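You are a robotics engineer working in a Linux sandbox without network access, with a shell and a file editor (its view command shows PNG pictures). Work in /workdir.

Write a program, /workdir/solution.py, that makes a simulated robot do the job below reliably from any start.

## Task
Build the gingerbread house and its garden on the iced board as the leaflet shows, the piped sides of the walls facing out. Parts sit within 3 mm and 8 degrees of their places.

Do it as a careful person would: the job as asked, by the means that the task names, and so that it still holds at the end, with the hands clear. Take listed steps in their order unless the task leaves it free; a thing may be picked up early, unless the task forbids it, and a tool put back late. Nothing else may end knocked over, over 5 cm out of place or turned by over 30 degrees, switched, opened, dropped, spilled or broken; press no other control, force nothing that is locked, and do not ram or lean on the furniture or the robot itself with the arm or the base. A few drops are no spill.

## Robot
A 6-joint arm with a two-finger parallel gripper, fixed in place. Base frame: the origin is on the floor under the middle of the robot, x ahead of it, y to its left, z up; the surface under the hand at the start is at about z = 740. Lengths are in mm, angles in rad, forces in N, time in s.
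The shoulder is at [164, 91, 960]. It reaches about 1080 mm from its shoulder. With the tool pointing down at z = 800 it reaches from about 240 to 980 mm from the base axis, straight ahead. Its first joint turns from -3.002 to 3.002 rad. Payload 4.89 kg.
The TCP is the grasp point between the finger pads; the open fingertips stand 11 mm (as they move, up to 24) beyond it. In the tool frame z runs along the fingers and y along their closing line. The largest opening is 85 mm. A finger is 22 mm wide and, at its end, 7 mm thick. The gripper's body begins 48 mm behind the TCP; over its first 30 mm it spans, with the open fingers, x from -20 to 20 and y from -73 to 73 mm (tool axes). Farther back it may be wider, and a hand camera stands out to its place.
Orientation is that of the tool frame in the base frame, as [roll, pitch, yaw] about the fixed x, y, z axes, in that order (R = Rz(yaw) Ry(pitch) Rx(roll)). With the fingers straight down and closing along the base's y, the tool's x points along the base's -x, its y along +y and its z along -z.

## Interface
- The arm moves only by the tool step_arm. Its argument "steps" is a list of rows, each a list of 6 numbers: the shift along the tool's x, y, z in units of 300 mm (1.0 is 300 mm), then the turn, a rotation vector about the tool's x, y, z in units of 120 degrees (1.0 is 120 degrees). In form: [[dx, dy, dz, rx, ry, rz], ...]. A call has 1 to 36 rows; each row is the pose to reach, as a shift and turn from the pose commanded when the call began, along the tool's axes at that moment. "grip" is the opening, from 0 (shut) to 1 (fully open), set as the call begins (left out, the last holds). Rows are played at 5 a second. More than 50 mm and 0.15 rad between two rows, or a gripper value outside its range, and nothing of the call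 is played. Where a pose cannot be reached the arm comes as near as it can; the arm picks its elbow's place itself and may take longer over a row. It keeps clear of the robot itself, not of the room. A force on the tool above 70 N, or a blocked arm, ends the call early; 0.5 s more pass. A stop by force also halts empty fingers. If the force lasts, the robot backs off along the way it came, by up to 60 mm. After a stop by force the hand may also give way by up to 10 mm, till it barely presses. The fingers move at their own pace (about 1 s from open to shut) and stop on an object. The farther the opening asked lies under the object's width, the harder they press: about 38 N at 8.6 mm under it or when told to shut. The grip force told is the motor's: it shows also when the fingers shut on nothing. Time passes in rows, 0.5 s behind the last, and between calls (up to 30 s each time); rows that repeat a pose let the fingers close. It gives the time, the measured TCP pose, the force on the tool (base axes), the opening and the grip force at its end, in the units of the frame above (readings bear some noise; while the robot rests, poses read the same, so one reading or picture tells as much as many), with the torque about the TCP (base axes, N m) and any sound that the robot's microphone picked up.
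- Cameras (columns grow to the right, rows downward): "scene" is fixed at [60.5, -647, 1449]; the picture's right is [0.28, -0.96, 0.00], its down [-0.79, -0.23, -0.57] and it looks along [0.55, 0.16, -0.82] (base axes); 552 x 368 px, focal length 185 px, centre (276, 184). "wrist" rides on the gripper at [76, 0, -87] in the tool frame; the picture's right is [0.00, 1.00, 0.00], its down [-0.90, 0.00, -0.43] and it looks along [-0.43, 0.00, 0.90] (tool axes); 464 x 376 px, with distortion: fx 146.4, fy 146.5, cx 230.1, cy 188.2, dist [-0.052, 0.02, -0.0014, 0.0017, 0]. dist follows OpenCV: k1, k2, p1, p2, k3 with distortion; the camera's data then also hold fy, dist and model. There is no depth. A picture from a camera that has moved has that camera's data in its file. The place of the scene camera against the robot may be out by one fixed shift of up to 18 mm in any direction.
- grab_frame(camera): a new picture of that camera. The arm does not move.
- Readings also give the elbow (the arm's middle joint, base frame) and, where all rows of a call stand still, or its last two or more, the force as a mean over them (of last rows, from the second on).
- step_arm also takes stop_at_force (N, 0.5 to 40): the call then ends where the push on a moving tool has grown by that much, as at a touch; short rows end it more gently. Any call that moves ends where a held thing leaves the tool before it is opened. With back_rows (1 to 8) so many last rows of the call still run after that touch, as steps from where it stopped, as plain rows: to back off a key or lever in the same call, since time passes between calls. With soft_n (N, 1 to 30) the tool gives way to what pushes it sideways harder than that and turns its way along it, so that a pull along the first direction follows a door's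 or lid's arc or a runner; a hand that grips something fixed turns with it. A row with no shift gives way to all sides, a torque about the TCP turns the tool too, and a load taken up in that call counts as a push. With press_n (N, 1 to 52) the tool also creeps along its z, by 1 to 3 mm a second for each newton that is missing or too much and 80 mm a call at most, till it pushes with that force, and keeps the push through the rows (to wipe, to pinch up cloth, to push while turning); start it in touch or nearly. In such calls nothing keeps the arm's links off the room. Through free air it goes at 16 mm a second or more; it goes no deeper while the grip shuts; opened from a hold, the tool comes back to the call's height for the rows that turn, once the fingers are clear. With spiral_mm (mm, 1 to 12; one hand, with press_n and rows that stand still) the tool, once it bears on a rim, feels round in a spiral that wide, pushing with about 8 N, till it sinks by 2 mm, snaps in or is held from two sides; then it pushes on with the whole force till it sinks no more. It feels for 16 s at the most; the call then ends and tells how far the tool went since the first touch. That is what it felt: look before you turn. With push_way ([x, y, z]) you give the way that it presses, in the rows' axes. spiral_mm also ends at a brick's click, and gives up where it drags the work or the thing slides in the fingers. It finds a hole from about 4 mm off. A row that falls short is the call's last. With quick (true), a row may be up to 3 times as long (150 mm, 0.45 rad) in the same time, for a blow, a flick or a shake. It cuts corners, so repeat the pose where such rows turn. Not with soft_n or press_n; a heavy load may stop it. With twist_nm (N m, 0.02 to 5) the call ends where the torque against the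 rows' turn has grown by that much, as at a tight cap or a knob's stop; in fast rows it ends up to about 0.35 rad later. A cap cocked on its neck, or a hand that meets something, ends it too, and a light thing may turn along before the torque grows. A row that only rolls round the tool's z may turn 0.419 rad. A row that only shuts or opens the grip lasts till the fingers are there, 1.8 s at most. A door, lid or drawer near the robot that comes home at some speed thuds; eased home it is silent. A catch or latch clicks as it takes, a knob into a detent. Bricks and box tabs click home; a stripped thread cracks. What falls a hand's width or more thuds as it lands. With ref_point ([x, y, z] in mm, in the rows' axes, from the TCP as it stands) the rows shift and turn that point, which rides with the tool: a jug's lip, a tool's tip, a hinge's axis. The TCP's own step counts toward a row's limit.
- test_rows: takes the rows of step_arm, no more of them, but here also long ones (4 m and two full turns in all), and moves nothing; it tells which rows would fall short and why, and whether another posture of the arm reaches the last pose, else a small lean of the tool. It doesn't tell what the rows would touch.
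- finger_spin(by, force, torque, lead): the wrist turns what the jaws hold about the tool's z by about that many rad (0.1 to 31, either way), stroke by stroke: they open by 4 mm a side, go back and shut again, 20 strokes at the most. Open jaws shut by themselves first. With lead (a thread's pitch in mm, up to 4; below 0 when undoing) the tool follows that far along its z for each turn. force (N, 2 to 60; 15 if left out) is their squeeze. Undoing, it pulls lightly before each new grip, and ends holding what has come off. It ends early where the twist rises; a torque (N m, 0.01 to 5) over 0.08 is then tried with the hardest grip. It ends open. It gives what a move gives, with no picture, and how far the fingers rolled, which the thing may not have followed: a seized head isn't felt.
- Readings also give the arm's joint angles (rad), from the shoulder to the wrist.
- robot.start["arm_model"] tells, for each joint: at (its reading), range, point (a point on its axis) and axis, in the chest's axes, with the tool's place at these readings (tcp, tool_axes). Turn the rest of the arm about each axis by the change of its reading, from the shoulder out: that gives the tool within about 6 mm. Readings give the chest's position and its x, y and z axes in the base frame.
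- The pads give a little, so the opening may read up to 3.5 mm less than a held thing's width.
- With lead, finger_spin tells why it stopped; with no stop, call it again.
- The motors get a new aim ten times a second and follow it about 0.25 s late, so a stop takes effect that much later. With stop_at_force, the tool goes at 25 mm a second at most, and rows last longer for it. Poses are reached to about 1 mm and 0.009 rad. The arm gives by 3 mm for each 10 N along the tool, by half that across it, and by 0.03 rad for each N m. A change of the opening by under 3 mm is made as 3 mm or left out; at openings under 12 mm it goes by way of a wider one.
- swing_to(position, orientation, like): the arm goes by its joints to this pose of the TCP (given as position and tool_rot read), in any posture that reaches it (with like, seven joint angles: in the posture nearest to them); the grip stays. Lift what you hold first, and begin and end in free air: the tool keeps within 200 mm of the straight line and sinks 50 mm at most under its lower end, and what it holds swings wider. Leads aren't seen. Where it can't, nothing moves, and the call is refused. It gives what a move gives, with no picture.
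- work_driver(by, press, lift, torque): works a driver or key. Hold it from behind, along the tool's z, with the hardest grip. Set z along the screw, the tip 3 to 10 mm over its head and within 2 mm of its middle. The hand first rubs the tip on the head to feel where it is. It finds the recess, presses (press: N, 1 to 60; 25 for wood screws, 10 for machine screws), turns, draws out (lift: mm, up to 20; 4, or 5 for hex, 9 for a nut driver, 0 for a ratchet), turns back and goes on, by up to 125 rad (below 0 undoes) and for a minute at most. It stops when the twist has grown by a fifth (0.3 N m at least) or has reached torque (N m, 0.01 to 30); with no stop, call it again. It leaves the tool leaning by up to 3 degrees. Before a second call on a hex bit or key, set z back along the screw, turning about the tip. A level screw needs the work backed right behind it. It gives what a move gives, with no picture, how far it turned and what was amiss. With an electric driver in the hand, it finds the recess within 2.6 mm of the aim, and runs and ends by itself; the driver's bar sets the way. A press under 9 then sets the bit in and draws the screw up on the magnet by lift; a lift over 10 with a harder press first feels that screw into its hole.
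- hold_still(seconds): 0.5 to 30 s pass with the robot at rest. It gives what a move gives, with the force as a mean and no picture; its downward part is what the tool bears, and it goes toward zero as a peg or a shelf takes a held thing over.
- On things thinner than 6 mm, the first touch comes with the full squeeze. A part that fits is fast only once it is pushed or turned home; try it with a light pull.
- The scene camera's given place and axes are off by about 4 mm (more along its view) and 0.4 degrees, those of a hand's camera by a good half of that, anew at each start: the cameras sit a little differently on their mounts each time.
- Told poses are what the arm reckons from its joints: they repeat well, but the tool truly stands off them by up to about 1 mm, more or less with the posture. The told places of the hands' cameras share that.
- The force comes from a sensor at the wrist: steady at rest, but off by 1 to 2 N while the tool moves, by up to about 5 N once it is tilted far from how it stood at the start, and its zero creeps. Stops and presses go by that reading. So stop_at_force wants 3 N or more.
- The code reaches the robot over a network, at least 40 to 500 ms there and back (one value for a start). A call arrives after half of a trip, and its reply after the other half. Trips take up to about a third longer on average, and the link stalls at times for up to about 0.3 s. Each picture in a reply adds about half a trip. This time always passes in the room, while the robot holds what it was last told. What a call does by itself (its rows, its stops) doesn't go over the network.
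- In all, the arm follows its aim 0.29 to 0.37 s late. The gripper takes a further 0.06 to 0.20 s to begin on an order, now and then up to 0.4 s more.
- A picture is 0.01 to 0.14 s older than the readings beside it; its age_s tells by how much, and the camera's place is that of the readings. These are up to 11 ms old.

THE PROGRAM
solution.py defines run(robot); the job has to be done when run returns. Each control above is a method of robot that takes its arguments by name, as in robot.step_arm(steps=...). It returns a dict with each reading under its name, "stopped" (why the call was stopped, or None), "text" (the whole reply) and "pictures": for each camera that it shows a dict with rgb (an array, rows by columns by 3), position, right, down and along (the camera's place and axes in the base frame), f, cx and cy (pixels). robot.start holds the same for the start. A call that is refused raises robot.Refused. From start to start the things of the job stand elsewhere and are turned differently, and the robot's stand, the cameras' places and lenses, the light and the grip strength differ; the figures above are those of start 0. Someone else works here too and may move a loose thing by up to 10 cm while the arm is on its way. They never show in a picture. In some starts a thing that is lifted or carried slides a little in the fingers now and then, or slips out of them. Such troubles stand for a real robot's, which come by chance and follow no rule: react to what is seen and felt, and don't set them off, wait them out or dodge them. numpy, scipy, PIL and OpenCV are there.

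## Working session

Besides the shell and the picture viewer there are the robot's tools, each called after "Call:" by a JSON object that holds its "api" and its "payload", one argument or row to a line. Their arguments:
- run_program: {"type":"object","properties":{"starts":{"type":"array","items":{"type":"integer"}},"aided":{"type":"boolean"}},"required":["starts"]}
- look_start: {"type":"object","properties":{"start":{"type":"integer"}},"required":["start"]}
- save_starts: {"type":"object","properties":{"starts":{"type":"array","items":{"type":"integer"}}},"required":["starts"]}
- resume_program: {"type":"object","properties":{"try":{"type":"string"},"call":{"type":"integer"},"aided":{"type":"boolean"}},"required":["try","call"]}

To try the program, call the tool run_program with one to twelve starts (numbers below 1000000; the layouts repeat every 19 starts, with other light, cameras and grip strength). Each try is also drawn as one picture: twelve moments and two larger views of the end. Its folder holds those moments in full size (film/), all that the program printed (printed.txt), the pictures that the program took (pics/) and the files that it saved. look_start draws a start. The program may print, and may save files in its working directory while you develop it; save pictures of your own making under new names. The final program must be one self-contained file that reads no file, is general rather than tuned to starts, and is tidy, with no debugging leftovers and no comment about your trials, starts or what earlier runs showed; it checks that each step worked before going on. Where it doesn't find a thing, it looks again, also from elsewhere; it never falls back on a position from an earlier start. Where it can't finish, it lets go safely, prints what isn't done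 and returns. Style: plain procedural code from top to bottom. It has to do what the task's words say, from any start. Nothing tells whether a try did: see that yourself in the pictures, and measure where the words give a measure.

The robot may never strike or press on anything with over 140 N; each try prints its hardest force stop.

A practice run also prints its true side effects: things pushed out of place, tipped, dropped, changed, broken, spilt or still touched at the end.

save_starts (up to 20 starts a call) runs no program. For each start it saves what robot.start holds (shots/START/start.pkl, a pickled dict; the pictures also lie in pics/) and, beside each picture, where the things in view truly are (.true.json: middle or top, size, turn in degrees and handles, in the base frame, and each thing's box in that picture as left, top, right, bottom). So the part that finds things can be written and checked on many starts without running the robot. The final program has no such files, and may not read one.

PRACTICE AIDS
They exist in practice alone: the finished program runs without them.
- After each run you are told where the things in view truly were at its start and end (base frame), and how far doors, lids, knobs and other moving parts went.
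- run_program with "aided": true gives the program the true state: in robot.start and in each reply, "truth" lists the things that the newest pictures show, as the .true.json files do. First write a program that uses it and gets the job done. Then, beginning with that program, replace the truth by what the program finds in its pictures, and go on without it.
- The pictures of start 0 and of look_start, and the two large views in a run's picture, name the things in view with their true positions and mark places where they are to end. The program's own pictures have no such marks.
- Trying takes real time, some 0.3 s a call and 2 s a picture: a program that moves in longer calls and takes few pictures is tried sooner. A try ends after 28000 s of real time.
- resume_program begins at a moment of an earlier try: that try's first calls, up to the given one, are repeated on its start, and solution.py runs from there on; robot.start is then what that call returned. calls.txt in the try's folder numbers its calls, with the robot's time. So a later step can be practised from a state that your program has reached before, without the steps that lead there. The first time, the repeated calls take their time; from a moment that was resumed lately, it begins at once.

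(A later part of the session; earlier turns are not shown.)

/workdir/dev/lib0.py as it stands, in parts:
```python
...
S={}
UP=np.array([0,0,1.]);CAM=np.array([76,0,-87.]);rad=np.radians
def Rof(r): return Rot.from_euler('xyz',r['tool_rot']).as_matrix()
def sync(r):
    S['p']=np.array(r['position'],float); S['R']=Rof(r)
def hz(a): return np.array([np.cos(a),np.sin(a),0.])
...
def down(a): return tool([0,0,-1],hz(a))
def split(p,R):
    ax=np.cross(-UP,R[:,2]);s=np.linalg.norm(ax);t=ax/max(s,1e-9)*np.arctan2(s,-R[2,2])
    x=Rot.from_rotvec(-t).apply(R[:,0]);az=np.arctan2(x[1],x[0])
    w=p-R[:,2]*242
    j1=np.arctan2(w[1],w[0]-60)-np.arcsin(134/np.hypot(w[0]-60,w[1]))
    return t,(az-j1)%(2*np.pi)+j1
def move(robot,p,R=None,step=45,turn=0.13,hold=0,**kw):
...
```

View /workdir/m.png

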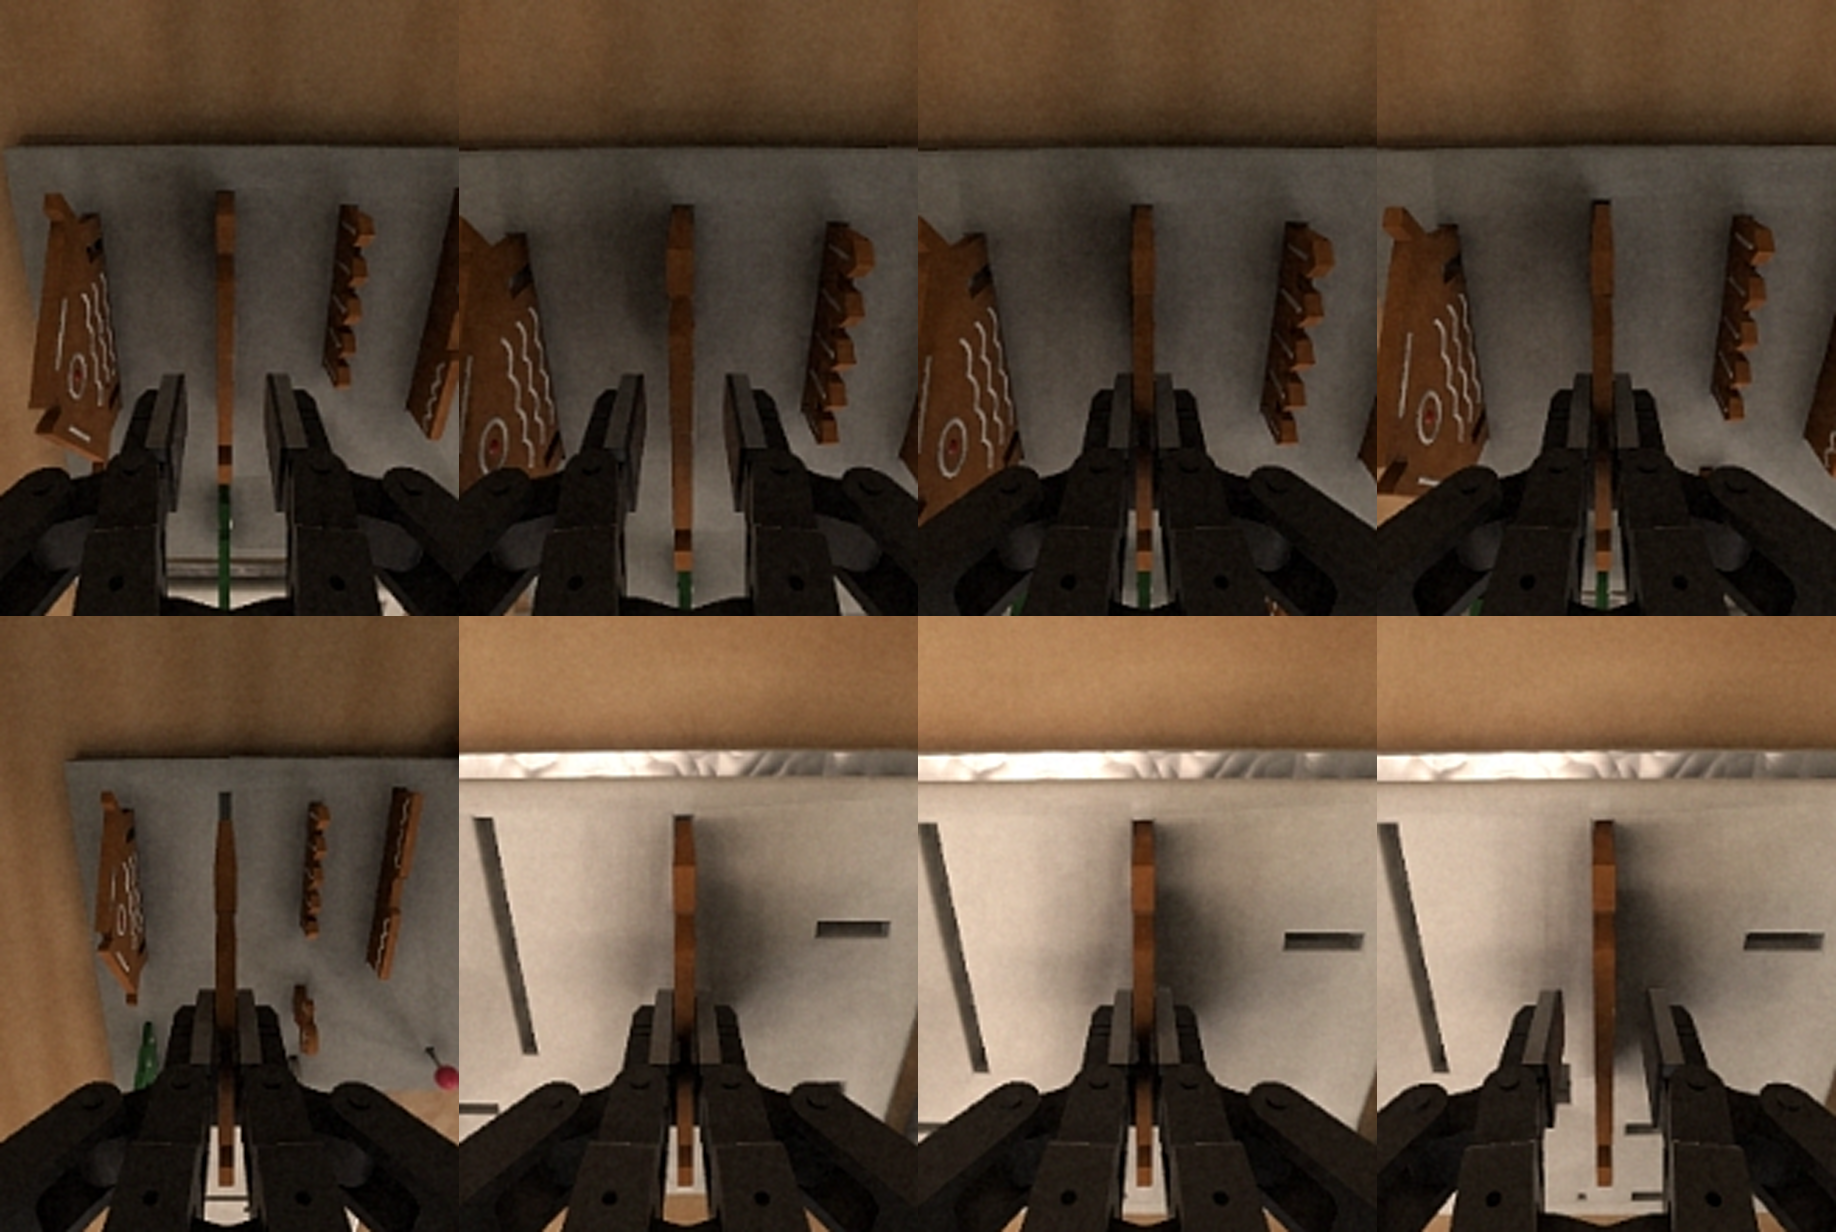

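```bash
cd /workdir
cat > dev/e8.py <<'E'
def run(robot):
    sync(robot.start)
    p=np.array([540,-430,900.]);R=down(rad(135))
    def show(t,r): print(t,'cmd',(S['p']-p).round(2),'err',(r['position']-S['p']).round(1),(Rot.from_matrix(Rof(r)@S['R'].T).as_rotvec()*1000).round(0),r['joint angles'],r['force'],r['time_s'])
    show('go',move(robot,p,R))
    for k in range(3): show('hold',move(robot,p,R))
    for k in range(1,13): show('x',move(robot,p+[k*.25,0,0]))
    for k in range(11,3,-1): show('x',move(robot,p+[k*.25,0,0]))
    for k in range(8):
        move(robot,p+[k*.25,0,6]);show('ud',move(robot,p+[k*.25,0,0],step=3))
    for k in range(4):
        move(robot,p+[0,0,6]);show('same',move(robot,p,step=3))
    for k in range(1,10): show('z',move(robot,p-[0,0,k]))
    for k in range(1,10): show('yaw',move(robot,S['p'],down(rad(135)+k*.002)))
E
cat dev/lib0.py dev/e8.py > solution.py
```

```text
(no output)
```

Call:
{"api": "run_program", "payload": {
  "starts": [18]
}}

```text
start 18: the program ran to its end; ended at 64 s after 66 calls; force stops 0; side effects: none; picture: runs/010_start18/film.png
truly, at the start (base frame, mm): iced board middle [532.0, -368.0, 750.0], turned -135.0 degrees; biscuit door middle [685.0, -168.0, 769.0], turned -131.0 degrees; ridge biscuit middle [214.0, -561.0, 762.0], turned -135.0 degrees; biscuit chimney middle [645.0, -157.0, 771.0], turned 96.0 degrees; iced snowman middle [359.0, -487.0, 775.0], turned -135.0 degrees; biscuit wall middle [828.0, -88.0, 777.0], turned -131.0 degrees; doorway gable middle [870.0, -131.0, 789.0], turned -131.0 degrees; roof biscuit middle [673.0, -10.0, 764.0], turned 33.0 degrees; forked tree half middle [781.0, -233.0, 779.0], turned -131.0 degrees; pointed tree half middle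 [736.0, -193.0, 784.0], turned -131.0 degrees; gingerbread man middle [727.0, -119.0, 778.0], turned -131.0 degrees; biscuit fence middle [793.0, -44.0, 763.0], turned -131.0 degrees; pink lollipop middle [558.0, -80.0, 754.0], turned 179.0 degrees; biscuit wall middle [288.0, -635.0, 777.0], turned -135.0 degrees; window gable middle [334.0, -674.0, 789.0], turned -135.0 degrees; roof biscuit middle [114.0, -541.0, 764.0], turned -102.0 degrees
truly, at the end (base frame, mm): iced board middle [532.0, -368.0, 750.0], turned -135.0 degrees; biscuit door middle [685.0, -168.0, 769.0], turned -131.0 degrees; ridge biscuit middle [214.0, -561.0, 762.0], turned -135.0 degrees; biscuit chimney middle [645.0, -157.0, 771.0], turned 96.0 degrees; iced snowman middle [359.0, -487.0, 775.0], turned -135.0 degrees; doorway gable middle [870.0, -131.0, 789.0], turned -131.0 degrees; forked tree half middle [781.0, -233.0, 779.0], turned -131.0 degrees; pointed tree half middle [736.0, -193.0, 784.0], turned -131.0 degrees; pink lollipop middle [558.0, -80.0, 754.0], turned 179.0 degrees; biscuit wall middle [288.0, -635.0, 777.0], turned -135.0 degrees; window gable middle [334.0, -674.0, 789.0], turned -135.0 degrees; roof biscuit middle [114.0, -541.0, 764.0], turned -102.0 degrees; forked tree half middle [430.0, -579.0, 779.0], turned -135.0 degrees; pointed tree half middle [387.0, -536.0, 784.0], turned -135.0 degrees; gingerbread man middle [313.0, -533.0, 778.0], turned -135.0 degrees; biscuit fence middle [242.0, -603.0, 763.0], turned -135.0 degrees
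. 0. 0.] err [0.8 0.5 0.1] [3. 0. 2.] [-0.939, 0.468, 0.0, 1.628, 2.096, 1.569, -0.155] [0.6, 1.1, -0.4] 45.4
same cmd [0. 0. 0.] err [0.8 0.5 0.1] [3. 0. 2.] [-0.939, 0.468, 0.0, 1.628, 2.096, 1.569, -0.155] [0.5, 1.0, 1.0] 47.5
z cmd [ 0.  0. -1.] err [1.  0.6 0. ] [ 1. -1.  2.] [-0.939, 0.469, 0.0, 1.63, 2.1, 1.569, -0.155] [0.7, 0.5, 1.2] 48.4
z cmd [ 0.  0. -2.] err [ 0.2 -0.1 -0.1] [ 1. -1.  2.] [-0.941, 0.471, 0.0, 1.632, 2.101, 1.569, -0.157] [0.3, 1.0, 0.8] 49.3
z cmd [ 0.  0. -3.] err [ 0.2 -0.3  0.1] [ 1. -1.  2.] [-0.941, 0.473, 0.0, 1.632, 2.103, 1.569, -0.157] [0.6, 0.9, 0.6] 50.2
z cmd [ 0.  0. -4.] err [ 0.1 -0.2 -0.1] [ 1. -1.  2.] [-0.941, 0.473, 0.0, 1.634, 2.107, 1.569, -0.157] [0.3, 1.1, 0.3] 51.1
z cmd [ 0.  0. -5.] err [ 0.3 -0.3 -0.3] [ 1. -1.  2.] [-0.941, 0.475, 0.0, 1.634, 2.108, 1.569, -0.157] [0.3, 0.7, 0.5] 52.0
z cmd [ 0.  0. -6.] err [ 0.4 -0.1 -0.3] [ 1. -1.  2.] [-0.941, 0.476, 0.0, 1.635, 2.11, 1.569, -0.157] [1.1, 0.7, -0.1] 52.9
z cmd [ 0.  0. -7.] err [ 0.3 -0.1 -0.2] [ 1. -1.  2.] [-0.941, 0.476, 0.0, 1.637, 2.114, 1.569, -0.157] [1.2, 0.3, 0.3] 53.8
z cmd [ 0.  0. -8.] err [ 0.3  0.  -0.2] [ 1. -1.  2.] [-0.941, 0.478, 0.0, 1.637, 2.115, 1.569, -0.157] [0.3, 0.8, 0.5] 54.7
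z cmd [ 0.  0. -9.] err [ 0.3 -0.2 -0.1] [ 1. -1.  2.] [-0.941, 0.48, 0.0, 1.639, 2.117, 1.569, -0.157] [0.3, 1.1, 0.3] 55.6
yaw cmd [ 0.  0. -9.] err [ 0.3 -0.2 -0.1] [ 1. -1. -0.] [-0.941, 0.48, 0.0, 1.639, 2.117, 1.569, -0.157] [0.7, 1.0, 0.5] 56.6
yaw cmd [ 0.  0. -9.] err [ 0.3 -0.2 -0.1] [ 1. -1. -2.] [-0.941, 0.48, 0.0, 1.639, 2.117, 1.569, -0.157] [0.6, 0.8, 0.5] 57.5
yaw cmd [ 0.  0. -9.] err [ 0.3 -0.2 -0.1] [ 1. -1. -4.] [-0.941, 0.48, 0.0, 1.639, 2.117, 1.569, -0.157] [0.3, 0.9, 0.3] 58.4
yaw cmd [ 0.  0. -9.] err [ 0.3 -0.2 -0.1] [ 1. -1. -6.] [-0.941, 0.48, 0.0, 1.639, 2.117, 1.569, -0.157] [0.3, 1.1, 0.3] 59.3
yaw cmd [ 0.  0. -9.] err [ 0.3 -0.2  0. ] [ 1. -1.  3.] [-0.941, 0.48, 0.0, 1.639, 2.117, 1.569, -0.166] [0.5, 0.5, 0.7] 60.2
yaw cmd [ 0.  0. -9.] err [ 0.3 -0.2  0. ] [ 1. -1. -2.] [-0.941, 0.48, 0.0, 1.639, 2.117, 1.569, -0.166] [0.1, 0.1, 0.6] 61.1
yaw cmd [ 0.  0. -9.] err [ 0.3 -0.2 -0.1] [ 1. -1. -4.] [-0.941, 0.48, 0.0, 1.639, 2.117, 1.569, -0.166] [0.3, 0.3, 0.6] 62.0
yaw cmd [ 0.  0. -9.] err [ 0.3 -0.2  0. ] [ 1. -1. -6.] [-0.941, 0.48, 0.0, 1.639, 2.117, 1.569, -0.166] [0.3, 0.2, 0.6] 62.9
yaw cmd [ 0.  0. -9.] err [ 0.3 -0.2  0. ] [ 1. -1.  2.] [-0.941, 0.48, 0.0, 1.639, 2.117, 1.569, -0.175] [0.3, 0.4, 0.6] 63.8
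```

```bash
cd /workdir; cat runs/010_start18/printed.txt | head -30
```

```text
go cmd [0. 0. 0.] err [ 0.1  0.3 -0.8] [4. 2. 2.] [-0.939, 0.469, 0.0, 1.63, 2.096, 1.569, -0.155] [-0.4, 0.1, -0.5] 2.2
hold cmd [0. 0. 0.] err [ 0.3  0.3 -0.3] [ 1. -1.  2.] [-0.939, 0.468, 0.0, 1.63, 2.098, 1.569, -0.157] [-0.6, 0.3, -0.5] 3.2
hold cmd [0. 0. 0.] err [ 0.3  0.3 -0.3] [ 1. -1.  2.] [-0.939, 0.468, 0.0, 1.63, 2.098, 1.569, -0.157] [-0.4, 0.3, -0.6] 4.1
hold cmd [0. 0. 0.] err [ 0.3  0.3 -0.3] [ 1. -1.  2.] [-0.939, 0.468, 0.0, 1.63, 2.098, 1.569, -0.157] [-0.3, 0.2, -0.6] 5.0
x cmd [0.25 0.   0.  ] err [ 0.   0.3 -0.3] [ 1. -1.  2.] [-0.939, 0.468, 0.0, 1.63, 2.098, 1.569, -0.157] [-0.7, 0.3, -0.5] 5.9
x cmd [0.5 0.  0. ] err [-0.2  0.3 -0.3] [ 1. -1.  2.] [-0.939, 0.468, 0.0, 1.63, 2.098, 1.569, -0.157] [-0.5, 0.0, -0.5] 6.8
x cmd [0.75 0.   0.  ] err [ 0.5 -0.3 -0.3] [3. 0. 2.] [-0.939, 0.469, 0.0, 1.627, 2.096, 1.569, -0.155] [-0.1, -0.2, -0.1] 7.7
x cmd [1. 0. 0.] err [ 0.1 -0.4 -0.3] [ 1. -1.  2.] [-0.939, 0.469, 0.0, 1.627, 2.096, 1.569, -0.157] [0.0, -0.1, 0.0] 8.6
x cmd [1.25 0.   0.  ] err [-0.1 -0.4 -0.3] [ 1. -1.  2.] [-0.939, 0.469, 0.0, 1.627, 2.096, 1.569, -0.157] [-0.1, -0.2, 0.1] 9.5
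x cmd [1.5 0.  0. ] err [ 0.   0.6 -0.3] [ 1. -1.  2.] [-0.937, 0.469, 0.0, 1.628, 2.096, 1.569, -0.155] [0.0, 0.0, 0.3] 10.4
x cmd [1.75 0.   0.  ] err [ 0.6  0.1 -0.3] [ 1. -1.  2.] [-0.937, 0.471, 0.0, 1.625, 2.096, 1.569, -0.154] [0.4, 0.2, -0.4] 11.3
x cmd [2. 0. 0.] err [ 0.4  0.  -0.3] [ 1. -1.  2.] [-0.937, 0.471, 0.0, 1.625, 2.096, 1.569, -0.154] [0.4, 0.1, -0.4] 12.2
x cmd [2.25 0.   0.  ] err [ 0.1  0.  -0.3] [ 1. -1.  2.] [-0.937, 0.471, 0.0, 1.625, 2.096, 1.569, -0.154] [0.4, 0.4, -0.2] 13.1
x cmd [2.5 0.  0. ] err [-0.1  0.  -0.3] [ 1. -1.  2.] [-0.937, 0.471, 0.0, 1.625, 2.096, 1.569, -0.154] [0.3, 0.0, -0.4] 14.1
x cmd [2.75 0.   0.  ] err [-0.4  0.  -0.3] [ 1. -1.  2.] [-0.937, 0.471, 0.0, 1.625, 2.096, 1.569, -0.154] [0.3, 0.6, -0.5] 15.0
x cmd [3. 0. 0.] err [ 0.7  0.4 -0.1] [ 1. -1.  2.] [-0.935, 0.473, 0.0, 1.621, 2.094, 1.569, -0.152] [-0.4, 0.0, -0.2] 15.9
x cmd [2.75 0.   0.  ] err [0.9 0.4 0. ] [ 1. -1.  2.] [-0.935, 0.473, 0.0, 1.621, 2.094, 1.569, -0.152] [-0.1, 0.2, 0.0] 16.8
x cmd [2.5 0.  0. ] err [1.1 0.4 0. ] [ 1. -1.  2.] [-0.935, 0.473, 0.0, 1.621, 2.094, 1.569, -0.152] [0.0, -0.1, 0.3] 17.7
x cmd [2.25 0.   0.  ] err [-0.   0.  -0.2] [ 1. -1.  2.] [-0.937, 0.471, 0.0, 1.625, 2.096, 1.569, -0.155] [0.6, 0.0, 0.7] 18.6
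x cmd [2. 0. 0.] err [ 0.3  0.  -0.2] [ 1. -1.  2.] [-0.937, 0.471, 0.0, 1.625, 2.096, 1.569, -0.154] [0.6, -0.1, 0.7] 19.5
x cmd [1.75 0.   0.  ] err [ 0.5  0.  -0.2] [ 1. -1.  2.] [-0.937, 0.471, 0.0, 1.625, 2.096, 1.569, -0.154] [0.6, 0.0, 0.7] 20.4
x cmd [1.5 0.  0. ] err [ 0.8  0.  -0.2] [ 1. -1.  2.] [-0.937, 0.471, 0.0, 1.625, 2.096, 1.569, -0.154] [0.4, 0.1, 0.7] 21.4
x cmd [1.25 0.   0.  ] err [ 0.1  0.9 -0.3] [ 1. -1.  2.] [-0.937, 0.469, 0.0, 1.628, 2.096, 1.569, -0.155] [-0.4, 0.3, 1.0] 22.3
x cmd [1. 0. 0.] err [ 0.5  0.9 -0.3] [ 1. -1.  2.] [-0.937, 0.469, 0.0, 1.628, 2.096, 1.569, -0.155] [-0.1, 0.2, 1.0] 23.2
ud cmd [0. 0. 0.] err [0.4 0.2 0. ] [3. 0. 2.] [-0.939, 0.468, 0.0, 1.63, 2.096, 1.569, -0.157] [1.1, 0.6, 0.1] 25.2
ud cmd [0.25 0.   0.  ] err [ 0.   0.2 -0.3] [3. 0. 2.] [-0.939, 0.468, 0.0, 1.63, 2.096, 1.569, -0.157] [0.1, 0.6, 0.5] 27.2
ud cmd [0.5 0.  0. ] err [ 0.3  0.3 -0.2] [ 1. -1.  2.] [-0.939, 0.469, 0.0, 1.628, 2.096, 1.569, -0.157] [0.9, 1.1, 0.8] 29.2
ud cmd [0.75 0.   0.  ] err [0.  0.4 0. ] [3. 0. 2.] [-0.939, 0.468, 0.0, 1.628, 2.096, 1.569, -0.155] [0.4, 0.5, 0.6] 31.3
ud cmd [1. 0. 0.] err [ 0.4 -0.2  0. ] [3. 0. 2.] [-0.939, 0.469, 0.0, 1.627, 2.094, 1.569, -0.155] [0.3, 0.8, 0.8] 33.3
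ud cmd [1.25 0.   0.  ] err [-0.1 -0.2  0. ] [3. 0. 2.] [-0.939, 0.471, 0.0, 1.625, 2.094, 1.569, -0.155] [0.1, 0.8, -0.1] 35.3
```

```bash
cd /workdir; cat > dev/e8.py <<'E'
def run(robot):
    sync(robot.start)
    p=np.array([540,-430,900.]);R=down(rad(135));u=hz(rad(-41.9));t=hz(rad(48.1))
    M=np.array([u,t,UP]);out=[]
    def show(tag,r):
        print(tag,'cmd',(M@(S['p']-p)).round(2),'err',(M@(r['position']-S['p'])).round(1),(M@Rot.from_matrix(Rof(r)@S['R'].T).as_rotvec()*1000).round(0),np.degrees(r['joint angles']).round(1)[[0,1,3,4,5,6]])
    move(robot,p,R)
    off=Rot.from_rotvec([.02,.0,.03]).as_matrix()@R
    for k in range(10):
        move(robot,p+t*4+u*4+UP*4,off);show('t',move(robot,p+t*k*.2,R,hold=2))
    for k in range(10):
        move(robot,p+t*4+u*4+UP*4,off);show('u',move(robot,p+u*k*.2,R,hold=2))
    for k in range(5):
        move(robot,p-t*4-u*4+UP*4,off);show('t-',move(robot,p+t*k*.3,R,hold=2))
    for k in range(5):
        move(robot,p+t*4+u*4+UP*4,off);show('slow',move(robot,p+t*k*.3,R,hold=2,step=.7))
    for k in range(8):
        move(robot,p+t*4+u*4+UP*4,off);show('tilt',move(robot,p,Rot.from_rotvec(u*k*.001).as_matrix()@R,hold=2))
E
cat dev/lib0.py dev/e8.py > solution.py
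```

```text
(no output)
```

Call:
{"api": "run_program", "payload": {
  "starts": [18]
}}

```text
start 18: the program ran to its end; ended at 96 s after 77 calls; force stops 0; side effects: none; picture: runs/011_start18/film.png
truly, at the start (base frame, mm): iced board middle [532.0, -368.0, 750.0], turned -135.0 degrees; biscuit door middle [685.0, -168.0, 769.0], turned -131.0 degrees; ridge biscuit middle [214.0, -561.0, 762.0], turned -135.0 degrees; biscuit chimney middle [645.0, -157.0, 771.0], turned 96.0 degrees; iced snowman middle [359.0, -487.0, 775.0], turned -135.0 degrees; biscuit wall middle [828.0, -88.0, 777.0], turned -131.0 degrees; doorway gable middle [870.0, -131.0, 789.0], turned -131.0 degrees; roof biscuit middle [673.0, -10.0, 764.0], turned 33.0 degrees; forked tree half middle [781.0, -233.0, 779.0], turned -131.0 degrees; pointed tree half middle [736.0, -193.0, 784.0], turned -131.0 degrees; gingerbread man middle [727.0, -119.0, 778.0], turned -131.0 degrees; biscuit fence middle [793.0, -44.0, 763.0], turned -131.0 degrees; pink lollipop middle [558.0, -80.0, 754.0], turned 179.0 degrees; biscuit wall middle [288.0, -635.0, 777.0], turned -135.0 degrees; window gable middle [334.0, -674.0, 789.0], turned -135.0 degrees; roof biscuit middle [114.0, -541.0, 764.0], turned -102.0 degrees
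truly, at the end (base frame, mm): iced board middle [532.0, -368.0, 750.0], turned -135.0 degrees; biscuit door middle [685.0, -168.0, 769.0], turned -131.0 degrees; ridge biscuit middle [214.0, -561.0, 762.0], turned -135.0 degrees; biscuit chimney middle [645.0, -157.0, 771.0], turned 96.0 degrees; iced snowman middle [359.0, -487.0, 775.0], turned -135.0 degrees; doorway gable middle [870.0, -131.0, 789.0], turned -131.0 degrees; forked tree half middle [781.0, -233.0, 779.0], turned -131.0 degrees; pointed tree half middle [736.0, -193.0, 784.0], turned -131.0 degrees; pink lollipop middle [558.0, -80.0, 754.0], turned 179.0 degrees; biscuit wall middle [288.0, -635.0, 777.0], turned -135.0 degrees; window gable middle [334.0, -674.0, 789.0], turned -135.0 degrees; roof biscuit middle [114.0, -541.0, 764.0], turned -102.0 degrees; forked tree half middle [430.0, -579.0, 779.0], turned -135.0 degrees; pointed tree half middle [387.0, -536.0, 784.0], turned -135.0 degrees; gingerbread man middle [313.0, -533.0, 778.0], turned -135.0 degrees; biscuit fence middle [242.0, -603.0, 763.0], turned -135.0 degrees
 err [-0.3  0.1  0.1] [-1.  2. -0.] [-53.8  26.8  93.3 120.1  90.1  -8.8]
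u cmd [ 0.4 -0.   0. ] err [-0.4 -0.3  0. ] [-1.  2. -0.] [-53.8  26.9  93.3 120.1  90.1  -8.8]
u cmd [0.6 0.  0. ] err [ 0.6  0.1 -0.1] [-0.  2.  2.] [-53.8  27.   93.1 119.9  90.   -8.9]
u cmd [ 0.8 -0.   0. ] err [0.3 0.1 0.1] [-0.  2.  2.] [-53.8  27.   93.1 119.9  90.   -8.9]
u cmd [1. 0. 0.] err [ 0.2 -0.3  0.1] [-1.  2. -0.] [-53.8  27.   93.1 120.   90.1  -8.8]
u cmd [ 1.2 -0.   0. ] err [-0.   0.4  0.2] [-0.  2.  2.] [-53.8  27.   93.1 120.   90.   -8.9]
u cmd [1.4 0.  0. ] err [-0.1 -0.6  0.1] [-0.  2.  2.] [-53.8  27.   93.  119.9  90.   -9. ]
u cmd [ 1.6 -0.   0. ] err [ 0.  -0.3  0.4] [1. 2. 2.] [-53.8  27.   93.  119.9  90.   -9. ]
u cmd [1.8 0.  0. ] err [ 0.6  0.  -0.4] [-0.  2.  2.] [-53.8  27.1  92.9 120.   90.   -8.9]
t- cmd [0. 0. 0.] err [ 0.7 -0.3 -0.6] [1. 2. 2.] [-53.8  27.   93.2 120.1  90.   -9. ]
t- cmd [0.  0.3 0. ] err [ 0.7 -0.5 -0.5] [1. 2. 2.] [-53.8  26.9  93.2 120.1  90.   -9. ]
t- cmd [-0.   0.6  0. ] err [ 0.6 -0.6 -0.5] [ 4. -0.  2.] [-53.9  26.9  93.3 120.2  89.8  -9. ]
t- cmd [-0.   0.9  0. ] err [ 0.5 -0.2 -0.3] [ 4. -0.  2.] [-53.8  26.9  93.3 120.2  89.8  -8.9]
t- cmd [0.  1.2 0. ] err [ 0.7 -0.5  0. ] [ 4. -0.  2.] [-53.8  26.9  93.3 120.1  89.8  -8.9]
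slow cmd [0. 0. 0.] err [ 0.6 -0.1 -0.2] [ 4. -0.  2.] [-53.9  26.9  93.3 120.1  89.8  -9. ]
slow cmd [0.  0.3 0. ] err [ 1.  -0.5 -0.2] [6. 4. 4.] [-54.   27.   93.1 119.8  89.7  -9.2]
slow cmd [-0.   0.6  0. ] err [-0.  -0.9 -0.2] [-3.  2.  4.] [-53.8  26.9  93.3 120.   90.2  -9. ]
slow cmd [-0.   0.9  0. ] err [ 0.2 -0.7 -0.3] [1. 4. 5.] [-53.8  26.9  93.2 119.9  90.   -9.1]
slow cmd [0.  1.2 0. ] err [ 0.  -0.5 -0.4] [-0.  3.  5.] [-53.8  26.9  93.2 120.   90.   -9.1]
tilt cmd [0. 0. 0.] err [ 0.4 -0.4 -0.4] [-0.  3.  4.] [-53.9  26.9  93.2 120.   90.   -9.2]
tilt cmd [0. 0. 0.] err [ 0.4 -0.6 -0.7] [-2.  4.  2.] [-53.9  26.9  93.2 120.   90.1  -9. ]
tilt cmd [0. 0. 0.] err [ 0.4 -0.2  0. ] [-3.  3.  2.] [-53.8  26.9  93.2 120.   90.1  -9. ]
tilt cmd [0. 0. 0.] err [ 0.5 -1.3 -0.4] [5. 2. 2.] [-54.1  26.9  93.2 119.9  89.7  -9.1]
tilt cmd [0. 0. 0.] err [ 0.7 -0.9 -0.1] [ 3.  2. -0.] [-54.1  26.9  93.2 119.9  89.7  -9. ]
tilt cmd [0. 0. 0.] err [ 0.5 -0.7 -0.1] [2. 3. 2.] [-54.   26.9  93.2 119.9  89.7  -9.1]
tilt cmd [0. 0. 0.] err [ 0.5 -0.9  0.6] [1. 4. 2.] [-54.1  26.9  93.2 119.8  89.7  -9.1]
tilt cmd [0. 0. 0.] err [ 0.7 -0.5 -0.4] [-0.  3.  2.] [-54.   26.9  93.2 119.9  89.7  -9.1]
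```

```bash
cd /workdir; cat runs/011_start18/printed.txt | head -16
```

```text
t cmd [0. 0. 0.] err [0.2 0.3 0. ] [ 2. -0.  2.] [-53.8  26.8  93.4 120.2  89.9  -9. ]
t cmd [-0.   0.2  0. ] err [-0.1  0.1 -0.4] [ 2. -0.  2.] [-53.8  26.8  93.4 120.2  89.9  -9. ]
t cmd [0.  0.4 0. ] err [-0.1 -0.3 -0.4] [ 2. -0.  2.] [-53.9  26.8  93.4 120.2  89.9  -9. ]
t cmd [-0.   0.6  0. ] err [-0.2  0.3 -0.5] [-0.  0. -0.] [-53.8  26.8  93.4 120.2  90.   -8.8]
t cmd [0.  0.8 0. ] err [-0.3 -0.4 -0.4] [ 1. -0. -0.] [-53.8  26.8  93.4 120.2  90.   -8.8]
t cmd [-0.  1.  0.] err [-0.2  0.3 -0.4] [-0.  0. -0.] [-53.7  26.8  93.4 120.2  90.   -8.7]
t cmd [0.  1.2 0. ] err [ 0.1 -0.1 -0.2] [ 1.  2. -0.] [-53.7  26.8  93.4 120.2  90.   -8.7]
t cmd [-0.   1.4  0. ] err [-0.2 -0.1  0.4] [ 1.  1. -0.] [-53.8  26.8  93.4 120.1  90.   -8.8]
t cmd [0.  1.6 0. ] err [-0.4 -0.5  0.5] [-0.  2. -0.] [-53.8  26.8  93.4 120.1  90.   -8.8]
t cmd [-0.   1.8  0. ] err [-0.1 -0.4  0.3] [1. 2. 1.] [-53.7  26.8  93.4 120.1  90.   -8.7]
u cmd [0. 0. 0.] err [-0.1  0.1 -0.2] [-1.  2. -2.] [-53.8  26.8  93.4 120.2  90.1  -8.7]
u cmd [0.2 0.  0. ] err [-0.3  0.1  0.1] [-1.  2. -0.] [-53.8  26.8  93.3 120.1  90.1  -8.8]
u cmd [ 0.4 -0.   0. ] err [-0.4 -0.3  0. ] [-1.  2. -0.] [-53.8  26.9  93.3 120.1  90.1  -8.8]
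u cmd [0.6 0.  0. ] err [ 0.6  0.1 -0.1] [-0.  2.  2.] [-53.8  27.   93.1 119.9  90.   -8.9]
u cmd [ 0.8 -0.   0. ] err [0.3 0.1 0.1] [-0.  2.  2.] [-53.8  27.   93.1 119.9  90.   -8.9]
u cmd [1. 0. 0.] err [ 0.2 -0.3  0.1] [-1.  2. -0.] [-53.8  27.   93.1 120.   90.1  -8.8]
```

```bash
cd /workdir
cat > dev/e9.py <<'E'
def run(robot):
    sync(robot.start)
    b=np.array([532.3,-367.1,0.]);ba=rad(-134.73)
    B=lambda x,y,z:b+hz(ba)*x+hz(ba+np.pi/2)*y+UP*z
    ga=rad(-135);g=np.array([288,-557,0.])+hz(ga)*-.7
    G=lambda x,y,z:g+hz(ga)*x+hz(ga+np.pi/2)*y+UP*z
    R=down(ba-np.pi/2);o=B(-38,50,816);M=np.array([R[:,0],R[:,1],UP])
    def show(t,r): print(t,'cmd',(M@(S['p']-o)).round(1),'at',(M@(r['position']-o)).round(1),(M@Rot.from_matrix(Rof(r)@R.T).as_rotvec()*1000).round(0),'F',(M@r['force']).round(1),r['time_s'],r['stopped'] or '')
    move(robot,G(55,55,950),down(ga),grip=.3)
    move(robot,G(55,55,850),down(ga));move(robot,G(55,55,810),down(ga),hold=1);move(robot,S['p'],grip=0,hold=3)
    move(robot,S['p']+15*UP,step=5);move(robot,S['p']+100*UP,step=30)
    move(robot,B(-38,50,925),R,step=35)
    P=lambda x,y,z:o+M.T@[x,y,z]
    for x,y in [(0,0),(.8,0),(-.8,0),(1.5,0),(0,.8),(0,-.8),(0,1.5)]:
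        show('hover',move(robot,P(x,y,13),hold=1));show('  down',move(robot,P(x,y,7),step=2,hold=2))
    for x,y in [(1.5,1.5),(-2,1)]:
        show('hover',move(robot,P(x,y,13),hold=1));move(robot,P(x,y,9.5),hold=1)
        r=robot.step_arm(steps=[[0]*6]*5,press_n=6,spiral_mm=4);show('spiral',r);print(r['text'].split('chest axes')[1][50:]);sync(r)
    for x,y in [(1.2,1.2),(-1.2,1.2),(1.2,-1.2),(0,-1.5),(2,0)]:
        show('hover',move(robot,P(x,y,13),hold=1));show(' press',move(robot,P(x,y,7.5),hold=1))
        a=np.arange(1,35)*.8;rr=np.linspace(.8,3,34)
        rows=[[q*np.cos(k)/300,q*np.sin(k)/300,0,0,0,0] for k,q in zip(a,rr)]+[[0]*6]*2
        show(' wiggle',robot.step_arm(steps=rows))
    move(robot,P(0,0,13),hold=1);show('in',move(robot,P(0,0,2),hold=1,step=2))
    for d in (1,2,3,4,0,-2,-4,0): show('x',move(robot,P(d,0,2),hold=2))
    for d in (1,2,3,4,0,-2,-4,0): show('y',move(robot,P(0,d,2),hold=2))
    move(robot,P(0,0,0),grip=.3,hold=3);move(robot,P(0,0,80))
E
cat dev/lib0.py dev/e9.py > solution.py
```

```text
(no output)
```

Call:
{"api": "run_program", "payload": {
  "starts": [18]
}}

```text
start 18: the program ran to its end; ended at 123 s after 62 calls; force stops 0; side effects: none; picture: runs/012_start18/film.png
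truly, at the start (base frame, mm): iced board middle [532.0, -368.0, 750.0], turned -135.0 degrees; biscuit door middle [685.0, -168.0, 769.0], turned -131.0 degrees; ridge biscuit middle [214.0, -561.0, 762.0], turned -135.0 degrees; biscuit chimney middle [645.0, -157.0, 771.0], turned 96.0 degrees; iced snowman middle [359.0, -487.0, 775.0], turned -135.0 degrees; biscuit wall middle [828.0, -88.0, 777.0], turned -131.0 degrees; doorway gable middle [870.0, -131.0, 789.0], turned -131.0 degrees; roof biscuit middle [673.0, -10.0, 764.0], turned 33.0 degrees; forked tree half middle [781.0, -233.0, 779.0], turned -131.0 degrees; pointed tree half middle [736.0, -193.0, 784.0], turned -131.0 degrees; gingerbread man middle [727.0, -119.0, 778.0], turned -131.0 degrees; biscuit fence middle [793.0, -44.0, 763.0], turned -131.0 degrees; pink lollipop middle [558.0, -80.0, 754.0], turned 179.0 degrees; biscuit wall middle [288.0, -635.0, 777.0], turned -135.0 degrees; window gable middle [334.0, -674.0, 789.0], turned -135.0 degrees; roof biscuit middle [114.0, -541.0, 764.0], turned -102.0 degrees
truly, at the end (base frame, mm): iced board middle [532.0, -368.0, 750.0], turned -135.0 degrees; biscuit door middle [685.0, -168.0, 769.0], turned -131.0 degrees; ridge biscuit middle [214.0, -561.0, 762.0], turned -135.0 degrees; biscuit chimney middle [645.0, -157.0, 771.0], turned 96.0 degrees; iced snowman middle [359.0, -487.0, 775.0], turned -135.0 degrees; biscuit wall middle [828.0, -88.0, 777.0], turned -131.0 degrees; doorway gable middle [870.0, -131.0, 789.0], turned -131.0 degrees; roof biscuit middle [673.0, -10.0, 764.0], turned 33.0 degrees; forked tree half middle [781.0, -233.0, 779.0], turned -131.0 degrees; pointed tree half middle [736.0, -193.0, 784.0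], turned -131.0 degrees; gingerbread man middle [727.0, -119.0, 778.0], turned -131.0 degrees; pink lollipop middle [558.0, -80.0, 754.0], turned 179.0 degrees; biscuit wall middle [594.0, -376.0, 783.0], turned 135.0 degrees; window gable middle [334.0, -674.0, 789.0], turned -135.0 degrees; roof biscuit middle [114.0, -541.0, 764.0], turned -102.0 degrees; forked tree half middle [430.0, -579.0, 779.0], turned -135.0 degrees
3 0.8 0. ] 46.7 
 press cmd [1.2 1.2 7.5] at [0.7 1.8 7.1] [13.  3.  2.] F [ 0.3  0.9 -0.2] 47.8 
 wiggle cmd [1.2 1.2 7.5] at [0.7 1.9 6.9] [13.  3.  2.] F [ 0.8  1.1 -0.1] 55.7 
hover cmd [-1.2  1.2 13. ] at [-1.1  1.1 12.7] [13.  3.  2.] F [-0.1  0.8  0.2] 56.9 
 press cmd [-1.2  1.2  7.5] at [-1.3  1.3  7.1] [13.  3.  2.] F [ 0.6  1.1 -0.1] 58.0 
 wiggle cmd [-1.2  1.2  7.5] at [-1.1  1.8  6.8] [13.  3.  2.] F [0.6 1.1 0.6] 65.9 
hover cmd [ 1.2 -1.2 13. ] at [ 1.2 -0.8 12.7] [13.  2.  2.] F [0.3 0.6 0.1] 67.0 
 press cmd [ 1.2 -1.2  7.5] at [ 1.  -0.5  8.1] [9. 3. 2.] F [0.9 2.5 3.6] 68.3 
 wiggle cmd [ 1.2 -1.2  7.5] at [ 1.2 -0.9  6.6] [13.  4.  0.] F [ 0.1  1.6 -0.6] 76.2 
hover cmd [-0.  -1.5 13. ] at [-0.2 -1.9 12.4] [13.  2.  2.] F [ 0.1  1.2 -0.5] 77.3 
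 press cmd [-0.  -1.5  7.5] at [-0.  -0.8  7.2] [13.  3.  2.] F [0.5 0.8 0.3] 78.4 
 wiggle cmd [-0.  -1.5  7.5] at [ 0.  -1.3  7.4] [13.  2.  2.] F [-0.3  0.6 -0.3] 86.3 
hover cmd [ 2.  0. 13.] at [ 1.5  0.5 12.6] [13.  2.  2.] F [ 0.4  0.4 -0.9] 87.4 
 press cmd [2.  0.  7.5] at [1.9 0.  6.9] [12.  2.  0.] F [-0.9  0.8  0.5] 88.5 
 wiggle cmd [2.  0.  7.5] at [1.9 0.3 7.2] [15.  3.  1.] F [0.2 0.2 0.5] 96.4 
in cmd [0. 0. 2.] at [ 0.  -0.1  1.5] [12.  3.  2.] F [-0.2  0.9  0.3] 99.7 
x cmd [ 1. -0.  2.] at [ 0.9 -0.5  1.6] [12.  2.  2.] F [-0.3  0.4 -0.3] 101.0 
x cmd [2. 0. 2.] at [ 1.2 -0.5  1.8] [13. -2.  0.] F [-2.8  0.8 -0.1] 102.3 
x cmd [3. 0. 2.] at [1.7 0.  2.1] [14. -9.  2.] F [-6.3 -0.1 -0.4] 103.6 
x cmd [ 4. -0.  2.] at [1.7 0.  2.1] [14. -9.  2.] F [-6.2 -0.2 -0.1] 104.9 
x cmd [0. 0. 2.] at [0.1 0.  1.5] [13.  3.  0.] F [ 0.1 -0.1 -0.3] 106.2 
x cmd [-2. -0.  2.] at [-0.4 -0.1  1.6] [14.  9.  0.] F [ 4.  -0.4  1.2] 107.5 
x cmd [-4.  0.  2.] at [-1.3 -0.1  1.9] [13. 14.  2.] F [7.4 0.7 1.6] 108.8 
x cmd [0. 0. 2.] at [-0.2 -0.4  1.5] [13.  2.  2.] F [-0.1  0.1 -0.9] 110.1 
y cmd [-0.  1.  2.] at [-0.   0.2  1.4] [16.  1. -2.] F [-0.6 -1.3 -0.2] 111.4 
y cmd [-0.  2.  2.] at [-0.   0.9  1.5] [21.  2. -1.] F [-1.1 -4.5  0.1] 112.7 
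y cmd [0. 3. 2.] at [0.  1.1 1.5] [23.  2. -2.] F [-1.1 -5.1 -0.3] 114.0 
y cmd [0. 4. 2.] at [-0.3  2.1  1.7] [25.  4.  0.] F [ 0.3 -5.8  0.4] 115.3 
y cmd [0. 0. 2.] at [-0.7  0.1  1.8] [12.  3.  2.] F [-0.1  0.5 -0.3] 116.6 
y cmd [ 0. -2.  2.] at [-0.  -1.3  1.7] [6. 2. 0.] F [-0.8  4.   0. ] 117.9 
y cmd [-0. -4.  2.] at [-0.  -2.   1.6] [-2.  3.  0.] F [0.7 6.6 0.9] 119.2 
y cmd [0. 0. 2.] at [0.3 0.  1.4] [13.  3.  2.] F [ 0.1  0.5 -0.6] 120.5
```

```bash
cd /workdir; head -28 runs/012_start18/printed.txt
```

```text
hover cmd [ 0.  0. 13.] at [ 0.2  0.5 12.5] [-0.  2.  0.] F [ 0.1  0.8 -0.3] 15.4 
  down cmd [0. 0. 7.] at [-0.1  0.5  6.5] [-0.  3.  0.] F [ 0.1  0.7 -1. ] 17.1 
hover cmd [ 0.8  0.  13. ] at [ 1.   0.2 12.6] [-0.  3.  0.] F [ 0.5  0.4 -0.6] 18.2 
  down cmd [0.8 0.  7. ] at [0.9 0.1 6.9] [-0.  3.  0.] F [ 0.5  0.6 -0.6] 19.9 
hover cmd [-0.8 -0.  13. ] at [-0.2  0.5 12.9] [-0.  3.  0.] F [ 1.2  0.5 -0.5] 21.0 
  down cmd [-0.8 -0.   7. ] at [-0.5  0.3  6.6] [-0.  3.  0.] F [0.1 0.5 0.2] 22.7 
hover cmd [ 1.5 -0.  13. ] at [ 1.5  0.1 12.7] [-0.  3.  0.] F [-0.9  0.6 -0.6] 23.8 
  down cmd [ 1.5 -0.   7. ] at [1.3 0.2 7.1] [-0.  3.  0.] F [-0.9  0.9  0.3] 25.6 
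hover cmd [ 0.   0.8 13. ] at [ 0.6  1.2 13. ] [-0.  3.  0.] F [ 0.1  1.3 -0.7] 26.7 
  down cmd [0.  0.8 7. ] at [0.2 1.  6.8] [2. 3. 0.] F [ 0.7 -0.7 -0.3] 28.4 
hover cmd [-0.  -0.8 13. ] at [ 0.1 -0.1 12.8] [-0.  3.  0.] F [ 0.5  1.3 -0.2] 29.5 
  down cmd [-0.  -0.8  7. ] at [ 0.  -0.1  6.5] [-0.  3.  0.] F [0.5 0.5 0.3] 31.2 
hover cmd [ 0.   1.5 13. ] at [ 0.6  1.9 12.8] [-0.  3.  0.] F [-0.1  0.9  0. ] 32.4 
  down cmd [0.  1.5 7. ] at [0.4 1.6 8.2] [4. 2. 1.] F [-0.6 -0.7  3.8] 34.1 
hover cmd [ 1.5  1.5 13. ] at [ 1.3  2.1 12.5] [-0.  4.  0.] F [-0.2  0.4 -0.6] 35.2 
spiral cmd [1.5 1.5 9.5] at [ 0.7  1.9 -0.9] [13.  2.  0.] F [0.1 0.6 1.7] 40.1 stopped in row 5: it sank and bears again, or is held from two sides; the commanded pose is now the measured one
0]]
stopped in row 5: it sank and bears again, or is held from two sides; the commanded pose is now the measured one
hover cmd [-2.  1. 13.] at [-1.5  1.1 13. ] [13.  2.  2.] F [ 0.1  1.6 -0.6] 41.2 
spiral cmd [-2.   1.   9.5] at [-0.5  0.9 -0.6] [13.  2.  2.] F [0.4 1.1 1. ] 45.6 stopped in row 5: it sank and bears again, or is held from two sides; the commanded pose is now the measured one
0]]
stopped in row 5: it sank and bears again, or is held from two sides; the commanded pose is now the measured one
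hover cmd [ 1.2  1.2 13. ] at [ 0.9  2.2 12.6] [13.  3.  2.] F [0.3 0.8 0. ] 46.7 
 press cmd [1.2 1.2 7.5] at [0.7 1.8 7.1] [13.  3.  2.] F [ 0.3  0.9 -0.2] 47.8 
 wiggle cmd [1.2 1.2 7.5] at [0.7 1.9 6.9] [13.  3.  2.] F [ 0.8  1.1 -0.1] 55.7 
hover cmd [-1.2  1.2 13. ] at [-1.1  1.1 12.7] [13.  3.  2.] F [-0.1  0.8  0.2] 56.9 
 press cmd [-1.2  1.2  7.5] at [-1.3  1.3  7.1] [13.  3.  2.] F [ 0.6  1.1 -0.1] 58.0 
 wiggle cmd [-1.2  1.2  7.5] at [-1.1  1.8  6.8] [13.  3.  2.] F [0.6 1.1 0.6] 65.9 
```

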